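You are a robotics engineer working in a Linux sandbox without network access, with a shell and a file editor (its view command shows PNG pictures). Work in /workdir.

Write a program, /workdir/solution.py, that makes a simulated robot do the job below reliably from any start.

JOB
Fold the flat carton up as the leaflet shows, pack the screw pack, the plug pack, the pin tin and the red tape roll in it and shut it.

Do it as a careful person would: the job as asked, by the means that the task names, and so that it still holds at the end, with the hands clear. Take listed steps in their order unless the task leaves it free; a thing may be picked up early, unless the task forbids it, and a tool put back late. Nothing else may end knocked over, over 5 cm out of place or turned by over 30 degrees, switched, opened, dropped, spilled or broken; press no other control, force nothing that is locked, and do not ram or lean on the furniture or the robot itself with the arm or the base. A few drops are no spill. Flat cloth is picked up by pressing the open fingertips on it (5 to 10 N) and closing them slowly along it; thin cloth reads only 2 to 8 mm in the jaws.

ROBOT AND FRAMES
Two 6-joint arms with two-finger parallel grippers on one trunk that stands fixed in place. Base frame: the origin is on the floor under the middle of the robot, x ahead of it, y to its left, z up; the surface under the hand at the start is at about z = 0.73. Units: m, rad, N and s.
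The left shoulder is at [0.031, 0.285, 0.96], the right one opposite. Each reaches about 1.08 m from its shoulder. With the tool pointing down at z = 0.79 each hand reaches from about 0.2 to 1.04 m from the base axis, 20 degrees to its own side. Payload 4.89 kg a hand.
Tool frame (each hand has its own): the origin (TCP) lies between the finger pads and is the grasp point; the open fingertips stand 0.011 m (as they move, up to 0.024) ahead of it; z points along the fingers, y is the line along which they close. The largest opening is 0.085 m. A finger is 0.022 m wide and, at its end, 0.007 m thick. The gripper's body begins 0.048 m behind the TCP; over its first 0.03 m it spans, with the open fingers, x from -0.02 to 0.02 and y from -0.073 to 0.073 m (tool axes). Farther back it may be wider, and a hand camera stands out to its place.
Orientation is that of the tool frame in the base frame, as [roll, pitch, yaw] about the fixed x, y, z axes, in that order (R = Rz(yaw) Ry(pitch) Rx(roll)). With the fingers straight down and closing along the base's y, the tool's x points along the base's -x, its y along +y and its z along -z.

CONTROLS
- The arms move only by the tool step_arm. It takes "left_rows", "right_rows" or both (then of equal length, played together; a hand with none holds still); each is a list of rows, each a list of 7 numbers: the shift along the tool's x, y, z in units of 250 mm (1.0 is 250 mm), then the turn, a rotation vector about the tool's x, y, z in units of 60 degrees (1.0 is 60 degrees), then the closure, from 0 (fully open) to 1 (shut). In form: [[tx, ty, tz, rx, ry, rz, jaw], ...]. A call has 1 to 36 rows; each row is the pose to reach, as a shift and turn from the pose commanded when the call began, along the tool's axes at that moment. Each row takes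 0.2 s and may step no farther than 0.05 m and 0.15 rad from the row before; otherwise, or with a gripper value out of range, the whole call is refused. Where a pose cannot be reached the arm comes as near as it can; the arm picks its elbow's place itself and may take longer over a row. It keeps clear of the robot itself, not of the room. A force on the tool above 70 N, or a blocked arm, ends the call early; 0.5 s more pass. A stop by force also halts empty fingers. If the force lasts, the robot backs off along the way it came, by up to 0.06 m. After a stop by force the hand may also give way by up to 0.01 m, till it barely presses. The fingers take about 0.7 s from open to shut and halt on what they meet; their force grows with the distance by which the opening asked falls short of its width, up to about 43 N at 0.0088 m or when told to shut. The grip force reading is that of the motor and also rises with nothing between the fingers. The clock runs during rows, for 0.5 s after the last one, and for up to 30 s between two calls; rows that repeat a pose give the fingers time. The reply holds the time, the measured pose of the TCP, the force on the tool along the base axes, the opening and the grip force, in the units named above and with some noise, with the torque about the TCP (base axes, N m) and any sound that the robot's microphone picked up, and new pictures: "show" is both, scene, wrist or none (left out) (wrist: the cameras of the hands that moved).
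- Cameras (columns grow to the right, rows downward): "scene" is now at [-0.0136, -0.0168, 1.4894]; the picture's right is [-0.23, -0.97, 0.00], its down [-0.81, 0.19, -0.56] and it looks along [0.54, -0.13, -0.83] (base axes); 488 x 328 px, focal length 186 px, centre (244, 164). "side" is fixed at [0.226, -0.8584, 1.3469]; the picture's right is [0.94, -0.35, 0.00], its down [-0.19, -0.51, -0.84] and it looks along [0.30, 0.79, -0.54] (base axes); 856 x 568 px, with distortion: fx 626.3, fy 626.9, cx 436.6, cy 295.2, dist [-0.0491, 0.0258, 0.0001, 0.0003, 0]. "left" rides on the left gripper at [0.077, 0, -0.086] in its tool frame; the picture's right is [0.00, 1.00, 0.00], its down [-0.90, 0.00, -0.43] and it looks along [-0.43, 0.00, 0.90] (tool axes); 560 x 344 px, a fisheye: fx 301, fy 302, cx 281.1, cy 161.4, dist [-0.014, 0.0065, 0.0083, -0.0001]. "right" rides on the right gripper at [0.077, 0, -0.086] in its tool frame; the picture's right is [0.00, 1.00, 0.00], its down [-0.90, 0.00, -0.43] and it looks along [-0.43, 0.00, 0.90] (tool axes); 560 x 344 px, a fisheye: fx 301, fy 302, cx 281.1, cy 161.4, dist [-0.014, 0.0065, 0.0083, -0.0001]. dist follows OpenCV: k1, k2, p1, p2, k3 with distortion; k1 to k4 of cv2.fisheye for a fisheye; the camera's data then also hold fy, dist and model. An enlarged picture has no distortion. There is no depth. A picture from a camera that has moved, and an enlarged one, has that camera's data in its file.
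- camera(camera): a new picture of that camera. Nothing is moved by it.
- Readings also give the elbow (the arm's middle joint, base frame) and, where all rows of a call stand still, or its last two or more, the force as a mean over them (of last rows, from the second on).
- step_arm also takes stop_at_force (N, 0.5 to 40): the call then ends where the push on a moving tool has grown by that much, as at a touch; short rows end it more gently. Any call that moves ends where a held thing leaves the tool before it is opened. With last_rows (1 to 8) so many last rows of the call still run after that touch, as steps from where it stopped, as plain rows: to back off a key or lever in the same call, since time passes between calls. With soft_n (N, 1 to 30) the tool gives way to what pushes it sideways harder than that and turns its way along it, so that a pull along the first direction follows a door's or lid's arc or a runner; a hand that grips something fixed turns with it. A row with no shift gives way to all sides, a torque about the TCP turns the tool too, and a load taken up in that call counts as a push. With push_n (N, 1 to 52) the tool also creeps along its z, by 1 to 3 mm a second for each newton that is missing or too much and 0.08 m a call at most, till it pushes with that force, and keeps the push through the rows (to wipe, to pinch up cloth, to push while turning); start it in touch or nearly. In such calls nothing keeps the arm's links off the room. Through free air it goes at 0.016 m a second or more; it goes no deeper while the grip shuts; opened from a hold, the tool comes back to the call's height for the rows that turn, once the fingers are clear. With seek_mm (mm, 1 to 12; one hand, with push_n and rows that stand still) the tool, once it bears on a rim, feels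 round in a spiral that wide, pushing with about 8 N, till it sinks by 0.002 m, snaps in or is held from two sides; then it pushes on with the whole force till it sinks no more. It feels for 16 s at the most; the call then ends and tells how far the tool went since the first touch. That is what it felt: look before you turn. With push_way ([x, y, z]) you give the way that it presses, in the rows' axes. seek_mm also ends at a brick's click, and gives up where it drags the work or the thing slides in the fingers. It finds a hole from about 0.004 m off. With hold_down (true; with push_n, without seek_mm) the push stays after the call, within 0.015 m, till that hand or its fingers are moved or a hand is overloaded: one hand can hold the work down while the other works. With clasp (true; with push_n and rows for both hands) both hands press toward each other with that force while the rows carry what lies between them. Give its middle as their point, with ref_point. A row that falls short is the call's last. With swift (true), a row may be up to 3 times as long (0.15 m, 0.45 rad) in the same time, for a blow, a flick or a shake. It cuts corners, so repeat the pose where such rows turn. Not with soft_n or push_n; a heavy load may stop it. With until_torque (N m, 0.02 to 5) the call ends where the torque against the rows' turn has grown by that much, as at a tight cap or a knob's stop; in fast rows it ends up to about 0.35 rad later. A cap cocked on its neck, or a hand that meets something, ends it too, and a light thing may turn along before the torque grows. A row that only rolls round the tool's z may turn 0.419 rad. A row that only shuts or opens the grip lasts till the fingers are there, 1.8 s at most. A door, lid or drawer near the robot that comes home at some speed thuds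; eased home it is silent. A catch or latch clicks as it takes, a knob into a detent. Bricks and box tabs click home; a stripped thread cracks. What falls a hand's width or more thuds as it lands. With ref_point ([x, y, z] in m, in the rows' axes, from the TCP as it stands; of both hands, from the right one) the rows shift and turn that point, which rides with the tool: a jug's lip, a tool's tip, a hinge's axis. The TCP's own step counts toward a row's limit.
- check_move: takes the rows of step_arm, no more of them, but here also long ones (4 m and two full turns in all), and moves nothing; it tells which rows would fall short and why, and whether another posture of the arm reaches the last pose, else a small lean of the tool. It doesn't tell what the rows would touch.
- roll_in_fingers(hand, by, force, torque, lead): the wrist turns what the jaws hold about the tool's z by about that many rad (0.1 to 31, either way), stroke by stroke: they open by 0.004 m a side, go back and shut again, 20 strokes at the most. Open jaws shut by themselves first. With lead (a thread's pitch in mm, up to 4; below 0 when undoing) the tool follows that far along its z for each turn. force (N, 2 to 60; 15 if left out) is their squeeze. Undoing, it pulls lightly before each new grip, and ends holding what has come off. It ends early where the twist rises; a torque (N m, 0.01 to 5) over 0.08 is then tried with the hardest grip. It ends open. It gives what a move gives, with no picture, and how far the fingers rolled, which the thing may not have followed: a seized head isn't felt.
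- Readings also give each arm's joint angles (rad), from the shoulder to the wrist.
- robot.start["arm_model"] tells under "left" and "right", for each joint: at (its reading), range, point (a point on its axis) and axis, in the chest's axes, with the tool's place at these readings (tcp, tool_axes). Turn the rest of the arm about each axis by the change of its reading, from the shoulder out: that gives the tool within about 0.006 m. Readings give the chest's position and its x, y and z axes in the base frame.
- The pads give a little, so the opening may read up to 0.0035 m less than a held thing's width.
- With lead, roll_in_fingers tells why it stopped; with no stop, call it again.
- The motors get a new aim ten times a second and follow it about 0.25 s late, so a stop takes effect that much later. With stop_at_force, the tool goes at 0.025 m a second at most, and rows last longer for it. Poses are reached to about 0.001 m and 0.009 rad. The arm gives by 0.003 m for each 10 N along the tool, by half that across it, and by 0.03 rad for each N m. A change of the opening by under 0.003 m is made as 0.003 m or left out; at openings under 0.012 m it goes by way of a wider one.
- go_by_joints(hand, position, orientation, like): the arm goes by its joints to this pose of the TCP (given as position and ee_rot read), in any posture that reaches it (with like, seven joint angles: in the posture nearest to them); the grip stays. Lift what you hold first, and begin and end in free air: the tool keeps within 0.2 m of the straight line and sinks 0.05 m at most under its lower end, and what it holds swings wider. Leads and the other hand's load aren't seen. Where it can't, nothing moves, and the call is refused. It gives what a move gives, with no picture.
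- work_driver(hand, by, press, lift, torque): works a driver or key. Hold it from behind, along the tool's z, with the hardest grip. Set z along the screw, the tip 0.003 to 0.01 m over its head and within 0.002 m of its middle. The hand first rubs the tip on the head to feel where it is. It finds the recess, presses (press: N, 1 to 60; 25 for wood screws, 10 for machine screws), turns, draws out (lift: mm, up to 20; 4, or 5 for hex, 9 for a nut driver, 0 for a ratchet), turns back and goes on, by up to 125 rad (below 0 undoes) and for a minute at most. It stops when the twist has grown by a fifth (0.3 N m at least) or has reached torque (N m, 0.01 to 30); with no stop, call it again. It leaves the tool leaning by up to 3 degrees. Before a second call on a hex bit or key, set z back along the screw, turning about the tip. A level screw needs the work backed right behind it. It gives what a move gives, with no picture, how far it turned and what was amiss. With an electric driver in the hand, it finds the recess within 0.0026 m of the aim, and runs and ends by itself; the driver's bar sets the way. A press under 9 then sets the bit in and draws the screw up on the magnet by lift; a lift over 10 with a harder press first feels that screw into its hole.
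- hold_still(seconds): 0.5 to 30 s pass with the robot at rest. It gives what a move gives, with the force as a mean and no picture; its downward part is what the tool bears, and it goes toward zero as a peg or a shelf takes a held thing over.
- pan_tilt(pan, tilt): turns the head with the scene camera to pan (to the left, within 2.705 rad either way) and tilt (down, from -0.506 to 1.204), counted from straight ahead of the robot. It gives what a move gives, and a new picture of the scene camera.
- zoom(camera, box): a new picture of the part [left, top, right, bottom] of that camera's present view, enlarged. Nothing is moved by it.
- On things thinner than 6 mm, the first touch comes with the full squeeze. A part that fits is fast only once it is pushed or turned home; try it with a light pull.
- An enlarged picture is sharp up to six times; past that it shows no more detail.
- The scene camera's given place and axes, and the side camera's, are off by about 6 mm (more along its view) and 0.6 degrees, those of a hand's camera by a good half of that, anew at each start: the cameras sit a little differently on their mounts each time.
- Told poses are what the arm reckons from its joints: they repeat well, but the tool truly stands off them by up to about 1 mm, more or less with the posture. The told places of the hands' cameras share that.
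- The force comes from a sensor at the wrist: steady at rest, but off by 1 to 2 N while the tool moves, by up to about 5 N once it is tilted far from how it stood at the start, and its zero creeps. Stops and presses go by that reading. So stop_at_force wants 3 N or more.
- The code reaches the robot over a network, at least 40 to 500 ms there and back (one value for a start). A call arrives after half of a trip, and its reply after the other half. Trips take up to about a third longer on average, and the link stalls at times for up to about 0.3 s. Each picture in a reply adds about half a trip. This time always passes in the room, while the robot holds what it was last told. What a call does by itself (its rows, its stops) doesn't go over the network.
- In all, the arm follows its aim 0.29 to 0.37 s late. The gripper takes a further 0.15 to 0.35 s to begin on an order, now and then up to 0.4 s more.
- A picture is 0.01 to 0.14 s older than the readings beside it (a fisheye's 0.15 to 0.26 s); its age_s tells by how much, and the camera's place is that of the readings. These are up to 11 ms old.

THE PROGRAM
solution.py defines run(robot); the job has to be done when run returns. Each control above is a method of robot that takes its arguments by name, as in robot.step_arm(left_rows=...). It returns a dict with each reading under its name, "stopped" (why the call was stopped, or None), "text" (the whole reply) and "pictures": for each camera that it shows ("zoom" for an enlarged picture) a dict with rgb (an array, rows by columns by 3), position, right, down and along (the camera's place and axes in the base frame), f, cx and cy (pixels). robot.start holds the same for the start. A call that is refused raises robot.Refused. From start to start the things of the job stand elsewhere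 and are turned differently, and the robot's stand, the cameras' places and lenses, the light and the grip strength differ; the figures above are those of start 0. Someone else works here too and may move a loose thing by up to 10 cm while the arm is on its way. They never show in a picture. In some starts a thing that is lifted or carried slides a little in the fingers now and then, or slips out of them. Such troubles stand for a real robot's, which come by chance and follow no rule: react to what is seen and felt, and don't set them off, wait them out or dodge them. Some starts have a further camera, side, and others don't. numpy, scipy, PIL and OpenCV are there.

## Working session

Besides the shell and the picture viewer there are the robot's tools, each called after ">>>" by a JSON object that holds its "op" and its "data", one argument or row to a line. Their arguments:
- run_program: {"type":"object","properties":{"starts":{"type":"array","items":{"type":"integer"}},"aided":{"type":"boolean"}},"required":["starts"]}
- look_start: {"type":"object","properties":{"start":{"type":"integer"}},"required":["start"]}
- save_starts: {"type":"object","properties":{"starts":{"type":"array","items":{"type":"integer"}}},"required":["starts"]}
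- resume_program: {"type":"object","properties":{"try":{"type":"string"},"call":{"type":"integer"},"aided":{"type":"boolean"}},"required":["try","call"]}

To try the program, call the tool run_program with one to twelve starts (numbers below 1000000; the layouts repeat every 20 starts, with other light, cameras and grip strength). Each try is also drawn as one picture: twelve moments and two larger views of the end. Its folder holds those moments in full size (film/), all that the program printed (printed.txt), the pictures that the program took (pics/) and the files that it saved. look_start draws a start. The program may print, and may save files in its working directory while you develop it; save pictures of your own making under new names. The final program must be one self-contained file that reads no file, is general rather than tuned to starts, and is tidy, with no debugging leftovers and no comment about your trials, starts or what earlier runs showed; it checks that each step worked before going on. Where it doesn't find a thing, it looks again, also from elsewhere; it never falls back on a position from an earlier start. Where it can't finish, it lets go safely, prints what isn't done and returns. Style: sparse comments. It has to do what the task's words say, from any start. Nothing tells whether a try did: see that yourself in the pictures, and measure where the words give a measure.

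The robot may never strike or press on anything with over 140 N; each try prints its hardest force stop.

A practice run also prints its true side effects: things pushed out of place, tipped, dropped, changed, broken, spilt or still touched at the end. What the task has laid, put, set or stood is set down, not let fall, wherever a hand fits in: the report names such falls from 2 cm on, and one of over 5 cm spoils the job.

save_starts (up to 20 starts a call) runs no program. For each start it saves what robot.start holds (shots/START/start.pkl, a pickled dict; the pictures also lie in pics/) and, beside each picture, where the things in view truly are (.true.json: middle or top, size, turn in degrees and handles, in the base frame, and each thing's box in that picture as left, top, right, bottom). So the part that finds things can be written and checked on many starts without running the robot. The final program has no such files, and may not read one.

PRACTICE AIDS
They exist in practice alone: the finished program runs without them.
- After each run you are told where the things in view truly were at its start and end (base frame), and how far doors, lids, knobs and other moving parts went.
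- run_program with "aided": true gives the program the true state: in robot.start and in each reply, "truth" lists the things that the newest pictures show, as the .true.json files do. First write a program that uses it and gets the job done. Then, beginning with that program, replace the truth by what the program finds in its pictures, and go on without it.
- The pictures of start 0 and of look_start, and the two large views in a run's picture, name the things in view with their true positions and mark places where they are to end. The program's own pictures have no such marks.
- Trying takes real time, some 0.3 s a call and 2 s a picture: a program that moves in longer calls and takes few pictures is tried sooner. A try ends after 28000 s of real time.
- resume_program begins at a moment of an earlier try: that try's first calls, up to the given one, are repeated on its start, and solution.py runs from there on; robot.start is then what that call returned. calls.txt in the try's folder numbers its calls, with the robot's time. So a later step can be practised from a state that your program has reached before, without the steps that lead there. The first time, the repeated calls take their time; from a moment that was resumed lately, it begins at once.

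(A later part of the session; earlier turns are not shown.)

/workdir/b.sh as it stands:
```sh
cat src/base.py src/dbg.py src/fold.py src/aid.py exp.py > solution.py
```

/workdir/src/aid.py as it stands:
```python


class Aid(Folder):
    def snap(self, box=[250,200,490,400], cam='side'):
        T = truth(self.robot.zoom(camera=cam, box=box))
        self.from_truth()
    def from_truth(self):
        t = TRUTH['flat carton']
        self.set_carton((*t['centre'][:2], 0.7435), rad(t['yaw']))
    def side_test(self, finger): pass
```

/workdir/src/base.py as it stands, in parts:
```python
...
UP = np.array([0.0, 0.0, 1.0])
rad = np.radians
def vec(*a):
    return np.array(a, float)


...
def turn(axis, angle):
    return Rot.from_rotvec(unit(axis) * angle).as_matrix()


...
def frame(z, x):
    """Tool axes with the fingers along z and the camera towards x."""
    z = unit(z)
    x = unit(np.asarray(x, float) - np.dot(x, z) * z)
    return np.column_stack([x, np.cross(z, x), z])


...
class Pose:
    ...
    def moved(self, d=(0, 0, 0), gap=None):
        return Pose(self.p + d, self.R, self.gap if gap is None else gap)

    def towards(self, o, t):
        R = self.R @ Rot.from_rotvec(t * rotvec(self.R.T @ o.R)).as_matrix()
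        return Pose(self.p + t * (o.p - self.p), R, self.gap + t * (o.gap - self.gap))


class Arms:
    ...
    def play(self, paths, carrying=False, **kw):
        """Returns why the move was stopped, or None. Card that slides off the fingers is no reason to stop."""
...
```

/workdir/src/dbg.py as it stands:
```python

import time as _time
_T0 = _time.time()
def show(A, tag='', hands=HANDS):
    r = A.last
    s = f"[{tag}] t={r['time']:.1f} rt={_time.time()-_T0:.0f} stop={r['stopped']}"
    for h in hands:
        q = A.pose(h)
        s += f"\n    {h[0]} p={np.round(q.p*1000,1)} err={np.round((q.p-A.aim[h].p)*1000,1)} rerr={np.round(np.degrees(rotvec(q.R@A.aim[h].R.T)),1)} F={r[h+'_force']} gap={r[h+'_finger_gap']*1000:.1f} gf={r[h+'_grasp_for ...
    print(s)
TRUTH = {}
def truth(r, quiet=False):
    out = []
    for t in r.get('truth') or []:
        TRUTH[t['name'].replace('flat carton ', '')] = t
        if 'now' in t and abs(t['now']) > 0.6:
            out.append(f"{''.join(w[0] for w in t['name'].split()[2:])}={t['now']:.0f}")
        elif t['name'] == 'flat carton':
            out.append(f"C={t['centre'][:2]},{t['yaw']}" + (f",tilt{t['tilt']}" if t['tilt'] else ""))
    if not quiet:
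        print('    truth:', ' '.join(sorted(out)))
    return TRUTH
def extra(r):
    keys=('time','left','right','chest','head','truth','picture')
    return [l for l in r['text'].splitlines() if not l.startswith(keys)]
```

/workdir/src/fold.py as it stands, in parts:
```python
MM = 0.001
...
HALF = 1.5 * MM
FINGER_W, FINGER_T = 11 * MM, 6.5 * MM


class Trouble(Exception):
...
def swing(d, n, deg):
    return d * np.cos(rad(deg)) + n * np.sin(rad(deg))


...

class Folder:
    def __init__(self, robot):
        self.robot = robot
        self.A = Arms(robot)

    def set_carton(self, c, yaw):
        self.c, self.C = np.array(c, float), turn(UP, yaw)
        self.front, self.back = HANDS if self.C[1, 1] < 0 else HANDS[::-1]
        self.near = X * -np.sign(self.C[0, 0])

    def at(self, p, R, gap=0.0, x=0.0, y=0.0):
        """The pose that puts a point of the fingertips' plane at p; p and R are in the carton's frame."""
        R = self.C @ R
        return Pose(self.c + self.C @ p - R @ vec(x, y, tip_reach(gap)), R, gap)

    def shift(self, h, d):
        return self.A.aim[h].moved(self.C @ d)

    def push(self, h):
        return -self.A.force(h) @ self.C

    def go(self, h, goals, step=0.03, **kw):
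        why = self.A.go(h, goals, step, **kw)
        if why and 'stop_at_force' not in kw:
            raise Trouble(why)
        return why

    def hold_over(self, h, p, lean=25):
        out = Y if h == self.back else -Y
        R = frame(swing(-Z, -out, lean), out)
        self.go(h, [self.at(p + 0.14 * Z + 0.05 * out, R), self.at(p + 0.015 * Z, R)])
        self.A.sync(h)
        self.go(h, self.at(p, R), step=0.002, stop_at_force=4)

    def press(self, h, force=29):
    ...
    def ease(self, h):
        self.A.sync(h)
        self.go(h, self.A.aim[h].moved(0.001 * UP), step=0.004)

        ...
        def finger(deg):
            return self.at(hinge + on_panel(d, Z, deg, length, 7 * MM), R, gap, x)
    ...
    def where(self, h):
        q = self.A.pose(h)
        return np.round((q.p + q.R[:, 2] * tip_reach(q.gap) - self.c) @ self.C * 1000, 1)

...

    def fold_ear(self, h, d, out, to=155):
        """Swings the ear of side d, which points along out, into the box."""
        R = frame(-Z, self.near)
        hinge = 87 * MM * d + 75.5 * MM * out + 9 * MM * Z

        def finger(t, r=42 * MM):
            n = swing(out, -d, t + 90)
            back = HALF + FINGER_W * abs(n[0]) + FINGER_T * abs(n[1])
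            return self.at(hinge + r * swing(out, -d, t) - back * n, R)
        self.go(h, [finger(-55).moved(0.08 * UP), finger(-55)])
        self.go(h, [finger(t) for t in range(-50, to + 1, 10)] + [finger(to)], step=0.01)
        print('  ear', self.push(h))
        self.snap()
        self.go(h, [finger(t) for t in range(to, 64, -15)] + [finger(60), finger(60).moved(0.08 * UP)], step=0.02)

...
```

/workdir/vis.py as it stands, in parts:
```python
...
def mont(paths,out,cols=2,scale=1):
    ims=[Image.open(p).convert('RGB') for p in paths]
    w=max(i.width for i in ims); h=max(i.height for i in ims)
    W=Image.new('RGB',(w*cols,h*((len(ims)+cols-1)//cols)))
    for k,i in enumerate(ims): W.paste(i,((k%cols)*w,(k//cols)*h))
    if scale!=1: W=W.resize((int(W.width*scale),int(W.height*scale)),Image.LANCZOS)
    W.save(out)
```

>>> {"op": "resume_program", "data": {
  "try": "032_start0",
  "call": 113,
  "aided": true
}}

```text
start 0: the program ran to its end; ended at 225 s after 19 calls; force stops 0; side effects: none; picture: runs/033_start0/film.png
truly, at the start (base frame, m): flat carton middle [0.435, -0.019, 0.743], turned 179.0 degrees; screw pack middle [0.62, 0.257, 0.749], turned -106.0 degrees; flat carton inside top [0.435, -0.021, 0.745], turned 179.0 degrees; plug pack middle [0.53, 0.293, 0.752], turned -166.0 degrees; pin tin middle [0.56, -0.468, 0.751], turned -23.0 degrees; red tape roll middle [0.435, -0.402, 0.751], turned -80.0 degrees; flat carton inner wall middle [0.438, 0.142, 0.743], turned to 0.0 degrees (shut 90.0, open 0.0); flat carton left front ear middle [0.549, 0.084, 0.743], turned to -0.0 degrees (shut 90.0, open 0.0); flat carton wall top middle [0.438, 0.114, 0.743], turned to 0.0 degrees (shut 90.0, open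 0.0); flat carton left lid wing middle [0.532, -0.227, 0.743], turned to 0.0 degrees (shut 90.0, open 0.0); flat carton front wall middle [0.437, 0.085, 0.743], turned to -0.0 degrees (shut 90.0, open 0.0); flat carton left side middle [0.547, -0.021, 0.743], turned to 0.0 degrees (shut 90.0, open 0.0); flat carton lid flap middle [0.429, -0.317, 0.743], turned to 0.0 degrees (shut 90.0, open 0.0); flat carton leaflet middle [0.75, -0.027, 0.863], turned -88.0 degrees; flat carton right front ear middle [0.326, 0.088, 0.743], turned to -0.0 degrees (shut 90.0, open 0.0); flat carton left back ear middle [0.544, -0.125, 0.743], turned to 0.0 degrees (shut 90.0, open 0.0)
truly, at the end (base frame, m): flat carton middle [0.438, -0.018, 0.743], turned 179.0 degrees; screw pack middle [0.622, 0.257, 0.749], turned -104.0 degrees; flat carton inside top [0.438, -0.02, 0.745], turned 179.0 degrees; plug pack middle [0.53, 0.294, 0.752], turned -166.0 degrees; pin tin middle [0.56, -0.468, 0.751], turned -23.0 degrees; red tape roll middle [0.435, -0.402, 0.751], turned -80.0 degrees; flat carton wall top middle [0.439, 0.058, 0.793], turned to 93.7 degrees (shut 90.0, open 0.0); flat carton front wall middle [0.439, 0.061, 0.769], turned to 89.5 degrees (shut 90.0, open 0.0); flat carton inner wall middle [0.439, 0.054, 0.768], turned to 85.5 degrees (shut 90.0, open 0.0); flat carton left front ear middle [0.496, 0.057, 0.768], turned to 89.6 degrees (shut 90.0, open 0.0); flat carton right front ear middle [0.382, 0.058, 0.768], turned to 89.6 degrees (shut 90.0, open 0.0); flat carton back wall middle [0.436, -0.123, 0.744], turned to 0.2 degrees (shut 90.0, open 0.0); flat carton board middle [0.444, -0.091, 0.736], turned -91.0 degrees; flat carton right back ear middle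 [0.331, -0.113, 0.769], turned to -44.0 degrees (shut 90.0, open 0.0); flat carton right side middle [0.351, -0.017, 0.769], turned to 90.1 degrees (shut 90.0, open 0.0); flat carton left side middle [0.524, -0.02, 0.769], turned to 90.3 degrees (shut 90.0, open 0.0)
truly, parts that move: flat carton inner wall turns from 90 (shut) to 0 (open) degrees: 0 at the start, 0 to 111.6 on the way, 85.5 at the end; flat carton left front ear turns from 90 (shut) to 0 (open) degrees: -0 at the start, -0 to 89.6 on the way, 89.6 at the end; flat carton wall top turns from 90 (shut) to 0 (open) degrees: 0 at the start, 0 to 98.2 on the way, 93.7 at the end; flat carton left lid wing turns from 90 (shut) to 0 (open) degrees: 0 at the start, 0 to 0 on the way, 0 at the end; flat carton front wall turns from 90 (shut) to 0 (open) degrees: -0 at the start, -0 to 90.5 on the way, 89.5 at the end; flat carton left side turns from 90 (shut) to 0 (open) degrees: 0 at the start, 0 to 90.3 on the way, 90.3 at the end; flat carton lid flap turns from 90 (shut) to 0 (open) degrees: 0 at the start, 0 to 0 on the way, 0 at the end; flat carton right front ear turns from 90 (shut) to 0 (open) degrees: -0 at the start, -0 to 90 on the way, 89.6 at the end
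    truth: C=[0.438, -0.017],179.0 fw=90 iw=100 lbe=-44 ls=90 rbe=-44 rfe=90 rs=90 wt=79
    truth: C=[0.438, -0.017],179.0 fw=90 iw=100 lbe=-44 ls=90 rbe=-44 rfe=90 rs=90 wt=79
above [-0.1 -0.2  0.3] [ -0.2 -72.1  55.7] 0.0 33.3 []
    truth: C=[0.438, -0.018],179.0 fw=90 iw=100 lbe=-44 ls=90 rbe=-44 rfe=90 rs=90 wt=79
down [-0.1 -0.7  0. ] [ -0.4 -73.4  52.5] 0.0 32.7 []
    truth: C=[0.438, -0.018],179.0 fw=90 iw=99 lbe=-44 ls=90 rbe=-44 rfe=90 rs=90 wt=80
down [-0.4 -0.5 -5.7] [ -0.5 -73.3  52.1] 0.0 32.5 ['heard: click, click']
    truth: C=[0.438, -0.018],179.0 fw=90 iw=98 lbe=-44 ls=90 rbe=-44 rfe=90 rs=90 wt=81
down [ -2.1  -0.  -13.7] [ -0.4 -72.9  52.2] 0.0 33.4 []
    truth: C=[0.438, -0.018],179.0 fw=90 iw=98 lbe=-44 ls=90 rbe=-44 rfe=90 rs=90 wt=81
down [ -3.6  -0.8 -19. ] [ -0.4 -73.1  51.7] 0.0 32.4 []
    truth: C=[0.438, -0.018],179.0 fw=90 iw=93 lbe=-44 ls=90 rbe=-44 rfe=90 rs=90 wt=86
down [ -5.1  -0.7 -25.8] [ -0.7 -72.7  50.8] 0.0 33.5 []
    truth: C=[0.438, -0.018],179.0 fw=90 iw=86 lbe=-44 ls=90 rbe=-44 rfe=90 rs=90 wt=94
up [ 0.  -0.5  0.5] [ -0.6 -74.   90.6] 0.0 33.6 []
    truth: C=[0.438, -0.018],179.0 fw=90 iw=86 lbe=-44 ls=90 rbe=-44 rfe=90 rs=90 wt=94
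free [-0.1 -0.4  0.7] [ -0.9 -73.7  90.1] 0.0 33.7 []
    truth: C=[0.438, -0.018],179.0 fw=90 iw=86 lbe=-44 ls=90 rbe=-44 rfe=90 rs=90 wt=94
```

```bash
cd /workdir; tail -3 runs/033_start0/calls.txt; ls runs/033_start0/pics | tail -4
```

```text
130 223.4 s step_arm
131 225.0 s step_arm
132 225.2 s zoom
160_zoom.json
160_zoom.png
164_zoom.json
164_zoom.png
```

View /workdir/runs/033_start0/film.png

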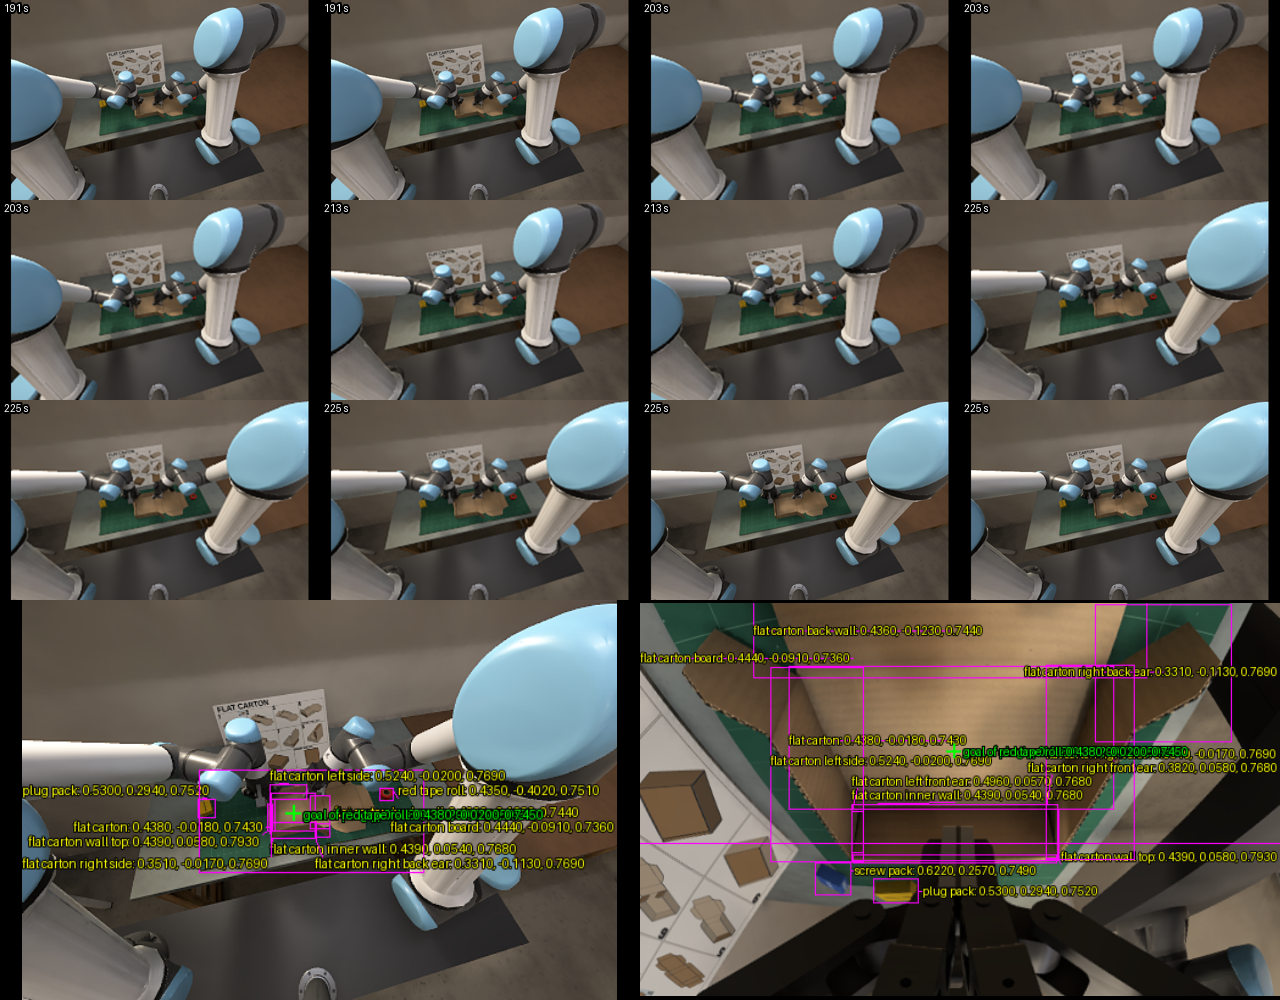

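```bash
cd /workdir; python - <<'E'
s=open('src/fold.py').read()
s=s.replace("def fold_ear(self, h, d, out, to=155):","def fold_ear(self, h, d, out, to=155, hold=0, start=-55):")
s=s.replace("""finger(-55).moved(0.08 * UP), finger(-55)])
        self.go(h, [finger(t) for t in range(-50, to + 1, 10)] + [finger(to)], step=0.01)
""","""finger(start).moved(0.08 * UP), finger(start)])
        self.go(h, [finger(t) for t in range(start + 5, to + 1, 10)] + [finger(to)], step=0.01)
        if hold:
            self.A.last = self.robot.hold_still(seconds=hold)
""")
s=s.replace("range(to, 64, -15)] + [finger(60), finger(60).moved(0.08 * UP)]","range(to, 44, -15)] + [finger(40), finger(40).moved(0.08 * UP)]")
s+='''
    def hold_front(self):
        h, R = self.front, frame(-Z, self.near)
        p = vec(0, -75.7 * MM, 0.02)
        self.go(h, [self.at(p + 0.06 * Z, R, 0.035), self.at(p + 0.002 * Z, R, 0.035)])
        self.go(h, [self.at(p, R, 0.0)] * 4)
'''
open('src/fold.py','w').write(s)
E
cat > exp.py <<'E'
def run(robot):
    J = Aid(robot); A=J.A
    truth(robot.start); J.from_truth()
    J.snap()
    F,B=J.front,J.back
    A.aim[B].gap=0; A.aim[F].gap=0.0
    def rep(tag,h):
        print(tag, np.round(J.push(h),1), J.where(h), A.last[h+'_finger_gap'], A.last[h+'_grasp_force'], extra(A.last)); J.snap()
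    J.hold_front(); rep('held',F)
    J.fold_ear(B,J.near,Y,120); rep('near 120',B)
    J.fold_ear(B,-J.near,Y,120,hold=20); rep('far 120 hold',B)
    J.fold_ear(B,-J.near,Y,160,start=40); rep('far 160',B)
    J.fold_ear(B,J.near,Y,160,hold=5,start=40); rep('near 160 hold',B)
    show(A)
E
sh b.sh
```

```text
(no output)
```

>>> {"op": "resume_program", "data": {
  "try": "033_start0",
  "call": 132,
  "aided": true
}}

```text
start 0: the program ran to its end; ended at 297 s after 26 calls; force stops 0; side effects: flat box front is still touched; flat box inner is still touched; picture: runs/034_start0/film.png
truly, at the start (base frame, m): flat carton middle [0.435, -0.019, 0.743], turned 179.0 degrees; screw pack middle [0.62, 0.257, 0.749], turned -106.0 degrees; flat carton inside top [0.435, -0.021, 0.745], turned 179.0 degrees; plug pack middle [0.53, 0.293, 0.752], turned -166.0 degrees; pin tin middle [0.56, -0.468, 0.751], turned -23.0 degrees; red tape roll middle [0.435, -0.402, 0.751], turned -80.0 degrees; flat carton inner wall middle [0.438, 0.142, 0.743], turned to 0.0 degrees (shut 90.0, open 0.0); flat carton left front ear middle [0.549, 0.084, 0.743], turned to -0.0 degrees (shut 90.0, open 0.0); flat carton wall top middle [0.438, 0.114, 0.743], turned to 0.0 degrees (shut 90.0, open 0.0); flat carton left lid wing middle [0.532, -0.227, 0.743], turned to 0.0 degrees (shut 90.0, open 0.0); flat carton front wall middle [0.437, 0.085, 0.743], turned to -0.0 degrees (shut 90.0, open 0.0); flat carton left side middle [0.547, -0.021, 0.743], turned to 0.0 degrees (shut 90.0, open 0.0); flat carton lid flap middle [0.429, -0.317, 0.743], turned to 0.0 degrees (shut 90.0, open 0.0); flat carton leaflet middle [0.75, -0.027, 0.863], turned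 -88.0 degrees; flat carton right front ear middle [0.326, 0.088, 0.743], turned to -0.0 degrees (shut 90.0, open 0.0); flat carton left back ear middle [0.544, -0.125, 0.743], turned to 0.0 degrees (shut 90.0, open 0.0)
truly, at the end (base frame, m): flat carton middle [0.438, -0.019, 0.744], turned 179.0 degrees; screw pack middle [0.623, 0.257, 0.748], turned -103.0 degrees; flat carton inside top [0.438, -0.02, 0.745], turned 179.0 degrees; plug pack middle [0.53, 0.294, 0.752], turned -166.0 degrees; pin tin middle [0.56, -0.468, 0.751], turned -23.0 degrees; red tape roll middle [0.435, -0.402, 0.751], turned -80.0 degrees; flat carton wall top middle [0.439, 0.057, 0.793], turned to 93.7 degrees (shut 90.0, open 0.0); flat carton front wall middle [0.439, 0.061, 0.769], turned to 89.5 degrees (shut 90.0, open 0.0); flat carton inner wall middle [0.439, 0.054, 0.768], turned to 86.9 degrees (shut 90.0, open 0.0); flat carton left front ear middle [0.496, 0.056, 0.768], turned to 89.6 degrees (shut 90.0, open 0.0); flat carton right front ear middle [0.382, 0.059, 0.768], turned to 89.6 degrees (shut 90.0, open 0.0); flat carton right back ear middle [0.378, -0.092, 0.768], turned to 93.0 degrees (shut 90.0, open 0.0); flat carton left side middle [0.524, -0.02, 0.769], turned to 90.3 degrees (shut 90.0, open 0.0); flat carton right side middle [0.351, -0.017, 0.769], turned to 90.3 degrees (shut 90.0, open 0.0); flat carton back wall middle [0.435, -0.123, 0.744], turned to -0.0 degrees (shut 90.0, open 0.0); flat carton right lid wing middle [0.332, -0.223, 0.744], turned to 0.0 degrees (shut 90.0, open 0.0)
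truly, parts that move: flat carton inner wall turns from 90 (shut) to 0 (open) degrees: 0 at the start, 0 to 99.8 on the way, 86.9 at the end; flat carton left front ear turns from 90 (shut) to 0 (open) degrees: -0 at the start, -0 to 89.6 on the way, 89.6 at the end; flat carton wall top turns from 90 (shut) to 0 (open) degrees: 0 at the start, 0 to 93.8 on the way, 93.7 at the end; flat carton left lid wing turns from 90 (shut) to 0 (open) degrees: 0 at the start, 0 to 0 on the way, 0 at the end; flat carton front wall turns from 90 (shut) to 0 (open) degrees: -0 at the start, -0 to 89.9 on the way, 89.5 at the end; flat carton left side turns from 90 (shut) to 0 (open) degrees: 0 at the start, 0 to 90.3 on the way, 90.3 at the end; flat carton lid flap turns from 90 (shut) to 0 (open) degrees: 0 at the start, 0 to 0 on the way, 0 at the end; flat carton right front ear turns from 90 (shut) to 0 (open) degrees: -0 at the start, -0 to 89.6 on the way, 89.6 at the end
    truth: C=[0.438, -0.018],179.0 fw=90 iw=86 lbe=-44 ls=90 rbe=-44 rfe=90 rs=90 wt=94
    truth: C=[0.438, -0.018],179.0 fw=90 iw=86 lbe=-44 ls=90 rbe=-44 rfe=90 rs=90 wt=94
held [-0.1  0.1 -3.1] [  0.1 -74.8  20. ] 0.0096 43.2 []
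    truth: C=[0.437, -0.019],179.0 fw=90 iw=87 lbe=-44 ls=90 rbe=-44 rfe=90 rs=90 wt=94
  ear [ 0.0087262  -0.49992385 -0.2       ]
    truth: C=[0.438, -0.018],179.0 fw=90 iw=87 lfe=90 ls=90 rbe=126 rfe=90 rs=90 wt=94
near 120 [-0.5  0.8  0.8] [ 70.7 117.1  89.1] 0.0 34.8 []
    truth: C=[0.438, -0.019],179.0 fw=90 iw=87 lfe=90 ls=90 rbe=66 rfe=90 rs=90 wt=94
  ear [-1.18760055 -0.72083627  0.2       ]
    truth: C=[0.438, -0.018],179.0 fw=90 iw=87 lbe=127 ls=90 rbe=66 rfe=90 rs=90 wt=94
far 120 hold [-0.4  0.2  0.5] [-71.2 116.7  89.1] 0.0 34.7 []
    truth: C=[0.438, -0.019],179.0 fw=90 iw=87 lbe=75 lfe=90 ls=90 rfe=90 rs=90 wt=94
  ear [-1.20330772  0.17902665  0.3       ]
    truth: C=[0.438, -0.018],179.0 fw=90 iw=87 lbe=161 ls=90 rbe=66 rfe=90 rs=90 wt=94
far 160 [-0.2  0.2  0.2] [-71.4 116.7  89.2] 0.0 34.5 []
    truth: C=[0.438, -0.019],179.0 fw=90 iw=87 lbe=86 lfe=90 ls=90 rfe=90 rs=90 wt=94
  ear [-0.00174524  0.09998477 -0.1       ]
    truth: C=[0.437, -0.018],179.0 fw=90 iw=87 lfe=90 ls=90 rbe=158 rfe=90 rs=90 wt=94
near 160 hold [-0.5 -0.1  0.6] [ 70.3 117.2  88.9] 0.0 34.7 []
    truth: C=[0.438, -0.019],179.0 fw=90 iw=87 lfe=90 ls=90 rbe=93 rfe=90 rs=90 wt=94
[] t=297.0 rt=164 stop=None
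    l p=[439.3  57.1 788.1] err=[-0.  -0.6  0.2] rerr=[-0.3 -0.2 -0.1] F=[-0.4, -0.3, -0.6] gap=9.6 gf=42.6
    r p=[ 364.6 -134.   856.8] err=[ 0.4 -0.5 -0.1] rerr=[ 0.1 -0.1 -0. ] F=[-0.5, -0.1, -0.6] gap=0.0 gf=34.7
```

```bash
cd /workdir; tail -2 runs/034_start0/calls.txt
cat >> src/fold.py <<'E'

    def lid(self, b, l=0):
        """The lid's hinge, its direction and its inner normal, for these angles of the two back creases."""
        return (79 * Y + 51.5 * swing(Y, Z, b)) * MM, swing(Y, Z, b + l), swing(Y, Z, b + l + 90)

    def on_lid(self, b, s, gap, l=0):
        o, e, n = self.lid(b, l)
        return self.at(o + s * MM * e, frame(-e, self.near), gap)

    def raise_back(self):
        A, F, B = self.A, self.front, self.back
        level, pivot = A.aim[F], self.c + self.C @ vec(0, -80.5 * MM, -HALF)

        def tilted(deg):
            Q = turn(self.C @ X, rad(deg))
            return Pose(pivot + Q @ (level.p - pivot), Q @ level.R, 0)
        end = vec(0, -80.5 * MM, 0) + 0.400 * swing(Y, Z, 23.5)
        e = swing(Y, Z, 38)
        R = frame(-e, self.near)
        self.go(B, [self.at(end + 0.06 * e + 0.02 * Z, R, 0.07)])
        self.go(F, [tilted(t) for t in range(5, 26, 5)])
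        self.snap(self.wide)
        self.go(B, [self.at(end - 0.025 * e, R, 0.07)], step=0.015)
        self.snap(self.wide)
        a, b = A.aim[B], self.on_lid(45, 165, 0.03)
        why = A.play({F: [tilted(25 * (1 - k)) for k in np.linspace(0.1, 1, 10)],
                      B: [a.towards(b, k) for k in np.linspace(0.1, 1, 10)]})
        self.snap(self.wide)
        self.go(B, [self.on_lid(45, 130, 0.024)], step=0.01)
        self.go(B, [self.on_lid(45, 130, 0)] * 3)
        self.snap(self.wide)
        self.go(B, [self.on_lid(b, 130, 0) for b in range(50, 91, 5)])
        A.last = self.robot.hold_still(seconds=4)
        print('  upright', self.push(B), self.push(F))
        self.snap(self.wide)
        self.go(B, [self.on_lid(b, 130, 0) for b in (80, 70, 60, 50, LID_REST)])

    def fold_wing(self, d):
        h = self.front
        o, e, n = self.lid(LID_REST)
        o = o + 82 * MM * d
        r, s = np.meshgrid(np.arange(0, 43.0), np.arange(52, 141.0))
        r, s = (a[s < 140.5 - r * 15 / 42] * MM for a in (r, s))

        def finger(deg):
            k = np.clip((deg - 40) / 60, 0, 1)
            R = frame(swing(-Z, Y, 30 * k), -Y)
            a, m = swing(d, n, deg), swing(d, n, deg - 90)
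            tip = o + (38 - 6 * k) * MM * a + (116 - 36 * k) * MM * e
            card = o + r[:, None] * a + s[:, None] * e + HALF * m
            return self.at(tip + backing(card - tip, m, R) * m, R)
        self.go(h, [finger(-25).moved(0.09 * UP), finger(-25)])
        self.snap(self.wide)
        for a, b in ((-20, 40), (45, 100), (105, 160)):
            self.go(h, [finger(t) for t in range(a, b + 1, 5)], step=0.012)
            print('  wing', b, np.round(self.push(h), 1), np.round(self.push(self.back), 1))
            self.snap(self.wide)
        self.A.last = self.robot.hold_still(seconds=6)
        self.go(h, [finger(t) for t in range(150, 69, -10)] + [finger(70).moved(0.09 * UP)], step=0.02)
        self.snap(self.wide)
E
python - <<'E'
s=open('/workdir/src/fold.py').read()
s=s.replace('''class Folder:
''','''def backing(points, m, R):
    """How far the shut fingers must back off along m to be just clear of these points."""
    q, w = points @ R, m @ R + 1e-9
    t = (q[None] - np.array([[-FINGER_W, -FINGER_T, -1], [FINGER_W, FINGER_T, 0]])[:, None]) / w
    enter, leave = t.min(0).max(1), t.max(0).min(1)
    return leave[enter < leave].max()


class Folder:
    wide = [220, 130, 580, 430]

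''')
s=s.replace("FINGER_W, FINGER_T = 11 * MM, 6.5 * MM\n","FINGER_W, FINGER_T = 11 * MM, 6.5 * MM\nLID_REST = 46\n")
open('/workdir/src/fold.py','w').write(s)
E
cat > exp.py <<'E'
def run(robot):
    J = Aid(robot); A=J.A
    truth(robot.start); J.from_truth()
    J.snap(); J.from_truth=lambda:None
    F,B=J.front,J.back
    A.aim[B].gap=0; A.aim[F].gap=0.0
    J.go(B,J.shift(B,0.1*Z+0.05*Y))
    J.raise_back()
    J.go(F,[A.aim[F].moved(gap=0.03)]*3+[A.aim[F].moved(0.16*UP,gap=0.03)])
    J.snap(J.wide)
    J.fold_wing(-J.near)
    J.fold_wing(J.near)
    show(A)
E
sh b.sh; python -c "import solution"
```

```text
157 297.0 s step_arm
158 297.1 s zoom
```

>>> {"op": "resume_program", "data": {
  "try": "034_start0",
  "call": 158,
  "aided": true
}}

```text
start 0: the program ran to its end; ended at 376 s after 40 calls; force stops 0; side effects: flat box lid is still touched; flat box flap is still touched; picture: runs/035_start0/film.png
truly, at the start (base frame, m): flat carton middle [0.435, -0.019, 0.743], turned 179.0 degrees; screw pack middle [0.62, 0.257, 0.749], turned -106.0 degrees; flat carton inside top [0.435, -0.021, 0.745], turned 179.0 degrees; plug pack middle [0.53, 0.293, 0.752], turned -166.0 degrees; pin tin middle [0.56, -0.468, 0.751], turned -23.0 degrees; red tape roll middle [0.435, -0.402, 0.751], turned -80.0 degrees; flat carton inner wall middle [0.438, 0.142, 0.743], turned to 0.0 degrees (shut 90.0, open 0.0); flat carton left front ear middle [0.549, 0.084, 0.743], turned to -0.0 degrees (shut 90.0, open 0.0); flat carton wall top middle [0.438, 0.114, 0.743], turned to 0.0 degrees (shut 90.0, open 0.0); flat carton left lid wing middle [0.532, -0.227, 0.743], turned to 0.0 degrees (shut 90.0, open 0.0); flat carton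 front wall middle [0.437, 0.085, 0.743], turned to -0.0 degrees (shut 90.0, open 0.0); flat carton left side middle [0.547, -0.021, 0.743], turned to 0.0 degrees (shut 90.0, open 0.0); flat carton lid flap middle [0.429, -0.317, 0.743], turned to 0.0 degrees (shut 90.0, open 0.0); flat carton leaflet middle [0.75, -0.027, 0.863], turned -88.0 degrees; flat carton right front ear middle [0.326, 0.088, 0.743], turned to -0.0 degrees (shut 90.0, open 0.0); flat carton left back ear middle [0.544, -0.125, 0.743], turned to 0.0 degrees (shut 90.0, open 0.0)
truly, at the end (base frame, m): flat carton middle [0.438, -0.012, 0.745], turned 179.0 degrees; screw pack middle [0.624, 0.257, 0.748], turned -102.0 degrees; flat carton inside top [0.438, -0.013, 0.746], turned 179.0 degrees; plug pack middle [0.53, 0.294, 0.752], turned -166.0 degrees; pin tin middle [0.56, -0.468, 0.751], turned -23.0 degrees; red tape roll middle [0.435, -0.402, 0.751], turned -80.0 degrees; flat carton lid flap middle [0.434, -0.246, 0.898], turned to -0.8 degrees (shut 90.0, open 0.0); flat carton lid middle [0.435, -0.181, 0.83], turned to 9.8 degrees (shut 90.0, open 0.0); flat carton left lid wing middle [0.517, -0.171, 0.845], turned to 90.3 degrees (shut 90.0, open 0.0); flat carton right lid wing middle [0.354, -0.168, 0.845], turned to 92.0 degrees (shut 90.0, open 0.0); flat carton back wall middle [0.436, -0.111, 0.761], turned to 36.2 degrees (shut 90.0, open 0.0); flat carton left back ear middle [0.495, -0.09, 0.771], turned to 86.1 degrees (shut 90.0, open 0.0); flat carton right back ear middle [0.378, -0.084, 0.77], turned to 92.7 degrees (shut 90.0, open 0.0); flat carton board middle [0.444, -0.091, 0.736], turned -91.0 degrees; flat carton right side middle [0.352, -0.01, 0.77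], turned to 90.3 degrees (shut 90.0, open 0.0); flat carton left side middle [0.525, -0.013, 0.77], turned to 90.2 degrees (shut 90.0, open 0.0)
truly, parts that move: flat carton inner wall turns from 90 (shut) to 0 (open) degrees: 0 at the start, 0 to 87.1 on the way, 87.1 at the end; flat carton left front ear turns from 90 (shut) to 0 (open) degrees: -0 at the start, -0 to 89.9 on the way, 89.6 at the end; flat carton wall top turns from 90 (shut) to 0 (open) degrees: 0 at the start, 0 to 93.9 on the way, 92 at the end; flat carton left lid wing turns from 90 (shut) to 0 (open) degrees: 0 at the start, 0 to 153.3 on the way, 90.3 at the end; flat carton front wall turns from 90 (shut) to 0 (open) degrees: -0 at the start, -0 to 90.4 on the way, 89.4 at the end; flat carton left side turns from 90 (shut) to 0 (open) degrees: 0 at the start, 0 to 90.3 on the way, 90.2 at the end; flat carton lid flap turns from 90 (shut) to 0 (open) degrees: 0 at the start, -4.6 to 2.4 on the way, -0.8 at the end; flat carton right front ear turns from 90 (shut) to 0 (open) degrees: -0 at the start, -0 to 89.9 on the way, 89.6 at the end
    truth: C=[0.438, -0.019],179.0 fw=90 iw=87 lfe=90 ls=90 rbe=93 rfe=90 rs=90 wt=94
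    truth: C=[0.438, -0.019],179.0 fw=90 iw=87 lfe=90 ls=90 rbe=93 rfe=90 rs=90 wt=94
    truth: C=[0.438, -0.01],179.0,tilt25 fw=90 iw=87 lbe=86 lfe=90 ls=90 rbe=93 rfe=90 rs=90 wt=94
    truth: C=[0.438, -0.01],179.0,tilt25 fw=90 iw=87 l=-1 lfe=90 ls=90 rfe=90 rs=90 wt=94
    truth: C=[0.438, -0.019],179.0,tilt1 fw=90 iw=87 l=13 lf=2 lfe=90 ls=90 rfe=90 rs=90 wt=94
    truth: C=[0.438, -0.017],179.0,tilt1 fw=90 iw=87 l=22 lf=-5 lfe=90 ls=90 rfe=90 rs=90 wt=94
  upright [-0.85623191 -2.5153264  -3.4       ] [0.64753617 3.01175977 0.2       ]
    truth: C=[0.438, -0.017],179.0 fw=90 iw=87 l=19 lf=-4 lfe=90 ls=90 rfe=90 rs=90 wt=94
    truth: C=[0.437, -0.012],179.0,tilt1 bw=37 fw=89 iw=87 l=9 lf=-1 lfe=90 rfe=90 wt=92
    truth: C=[0.433, -0.007],178.0,tilt2 bw=33 l=12 lbe=86 lf=-1 ls=90 rbe=93 rs=90
  wing 40 [ 1.8 -5.5  2.9] [-1.   4.5 -1.5]
    truth: C=[0.431, -0.007],-179.0,tilt2 bw=34 l=10 lbe=86 llw=32 ls=90 rbe=93
  wing 100 [ 4.5 -2.7 -0.3] [-1.3  0.3  1.7]
    truth: C=[0.43, -0.011],-180.0,tilt1 bw=36 l=10 lbe=86 lf=-1 lfe=90 llw=101 ls=90 rbe=93
  wing 160 [ 4.5  0.1 -0.7] [-2.  -1.6  2.1]
    truth: C=[0.431, -0.012],180.0,tilt1 bw=36 l=11 lbe=86 lf=-1 llw=152 ls=90 rbe=93 rs=90
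    truth: C=[0.434, -0.011],180.0,tilt1 bw=36 l=10 lbe=86 lf=-1 llw=90 ls=90 rbe=93 rs=90
    truth: C=[0.439, -0.005],-179.0,tilt3 bw=35 l=10 lbe=86 lf=-1 llw=90 ls=90 rbe=93 rs=90
  wing 40 [-1.9 -6.8  2.1] [ 3.   5.9 -0.7]
    truth: C=[0.441, -0.008],177.0,tilt2 bw=35 l=10 lbe=86 llw=90 ls=90 rbe=93 rlw=35 rs=90
  wing 100 [-2.4 -2.8 -0.5] [4.6 0.9 2.1]
    truth: C=[0.441, -0.012],178.0,tilt1 bw=36 l=10 lbe=86 lf=-1 llw=90 rbe=93 rfe=90 rlw=103 rs=90
  wing 160 [-1.8 -0.9 -1.2] [ 4.2 -1.1  2.1]
    truth: C=[0.441, -0.013],179.0,tilt1 bw=36 l=10 lbe=86 lf=-1 llw=90 ls=90 rbe=93 rlw=155 rs=90
    truth: C=[0.438, -0.012],179.0,tilt1 bw=36 l=10 lbe=86 lf=-1 llw=90 ls=90 rbe=93 rlw=92 rs=90
[] t=375.4 rt=233 stop=None
    l p=[ 330.7 -173.3  984. ] err=[-0.3 -0.6 -0.8] rerr=[0.1 0.  0.1] F=[0.6, -1.1, -0.7] gap=0.0 gf=34.8
    r p=[ 434.5 -240.1  892. ] err=[0.4 0.9 0.4] rerr=[-0.1  0.  -0. ] F=[1.5, -0.4, -1.1] gap=2.6 gf=38.1
```

```bash
cd /workdir; tail -3 runs/035_start0/calls.txt; python -c "
import glob,vis
p=sorted(glob.glob('runs/035_start0/pics/*zoom.png'));print(len(p),p[-1])
vis.mont([p[i] for i in (-16,-15,-14,-12,-11,-9,-7,-4,-1)],'pics/m.png',3,0.6)"
```

```text
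196 371.8 s hold_still
197 375.4 s step_arm
198 375.5 s zoom
18 runs/035_start0/pics/240_zoom.png
```

View /workdir/pics/m.png

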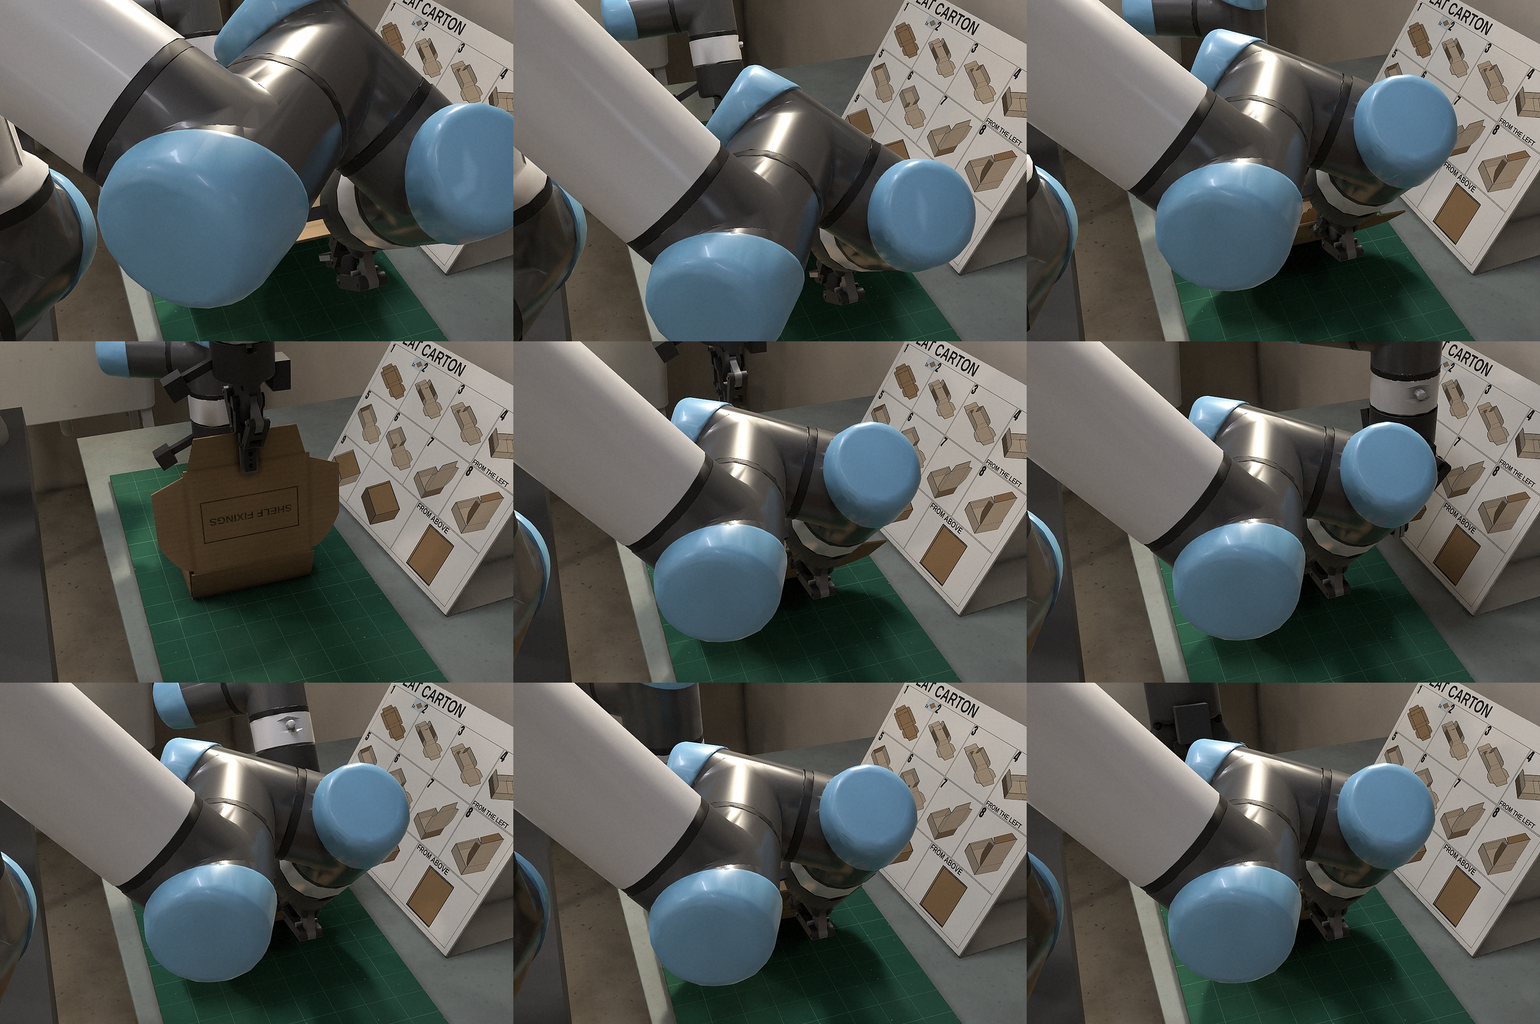

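```bash
cd /workdir
cat >> src/fold.py <<'E'

    def fold_flap(self):
        h = self.back
        self.go(h, [self.on_lid(LID_REST, 130, 0.014)] * 2 + [self.on_lid(LID_REST, 154, 0.014)], step=0.012)
        self.go(h, [self.on_lid(LID_REST, 154, 0)] * 3)

        def bent(b, f, gap=0.0, back=6.5):
            o, e, n = self.lid(b)
            a = swing(e, n, f)
            return self.at(o + 147.5 * MM * e + back * MM * a, frame(-a, self.near), gap)
        self.go(h, [bent(LID_REST - 22 * k, 115 * k) for k in np.linspace(0.05, 1, 20)])
        print('  flap', self.push(h))
        self.snap(self.wide)
        self.go(h, [bent(24 + 16 * k, 115 - 60 * k) for k in np.linspace(0.1, 1, 10)])
        self.snap(self.wide)
        self.go(h, [bent(40, 55, 0.04)] * 3 + [bent(40, 55, 0.06, 70)])
        self.snap(self.wide)

    def shut(self):
        A, F, B = self.A, self.front, self.back
        self.hold_over(F, vec(0, -76 * MM, 0.05), 35)
        self.press(F, 22)

        def finger(b, l, s, lean):
            o, e, n = self.lid(b, l)
            R = frame(swing(-Z, -Y, lean), self.near)
            card = o + np.arange(0, 149.0)[:, None] * MM * e - HALF * n
            tip = o + s * MM * e
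            return self.at(tip + backing(card - tip, -n, R) * -n, R)
        start = finger(22, 0, 128, 45)
        self.go(B, [start.moved(0.07 * self.C @ swing(Y, Z, 45)), start])
        self.snap(self.wide)
        last = (22, 0, 128, 45)
        for now in ((60, 5, 128, 45), (90, 15, 70, 45), (90, 35, 65, 40), (90, 45, 70, 35), (90, 55, 75, 30), (90, 62, 80, 30)):
            self.go(B, [finger(*(np.array(last) + k * (np.array(now) - last))) for k in np.linspace(0.125, 1, 8)], step=0.015)
            last = now
            print('  shut', now, np.round(self.push(B), 1), np.round(self.push(F), 1))
            self.snap(self.wide)
        self.ease(F)
        R = frame(swing(-Z, Y, 10), -Y)
        self.go(F, [self.at(vec(0, -0.125, 0.065), A.aim[F].R.T.T if 0 else frame(swing(-Z, Y, 35), -Y)), self.at(vec(0, -0.125, 0.065), R)])
        self.go(B, finger(90, 66, 80, 30), step=0.005)
        self.snap(self.wide)
        self.go(F, [self.at(vec(0, -0.090, 0.062), R, x=-FINGER_W), self.at(vec(0, -0.065, 0.056), R, x=-FINGER_W)], step=0.005)
        print('  tuck', np.round(self.push(B), 1), np.round(self.push(F), 1))
        self.snap(self.wide)
        self.go(B, [finger(90, l, 80, 30) for l in range(68, 81, 2)])
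        print('  in', np.round(self.push(B), 1), np.round(self.push(F), 1))
        self.snap(self.wide)
        self.go(F, self.shift(F, -0.05 * Y + 0.03 * Z))
        self.go(B, [finger(90, l, 80, 30) for l in range(82, 93, 2)])
        print('  down', np.round(self.push(B), 1), np.round(self.push(F), 1), extra(A.last))
        self.snap(self.wide)
        self.go(B, self.shift(B, 0.1 * Z))
        self.snap(self.wide)
E
cat > exp.py <<'E'
def run(robot):
    J = Aid(robot); A=J.A
    J.set_carton((0.438,-0.0185,0.7435),rad(179)); ft=J.from_truth; J.from_truth=lambda:None
    F,B=J.front,J.back
    A.aim[B].gap=0; A.aim[F].gap=0.0
    J.go(F,J.at(vec(0,-0.07,0.2),frame(-Z,J.near),0.03))
    J.hold_front(); J.snap(J.wide)
    J.fold_flap()
    J.go(F,[A.aim[F].moved(gap=0.03)]*3+[A.aim[F].moved(0.08*UP,gap=0.03)])
    J.snap(J.wide); ft()
    J.shut()
    show(A)
E
sh b.sh; python -c "import solution"
```

```text
(no output)
```

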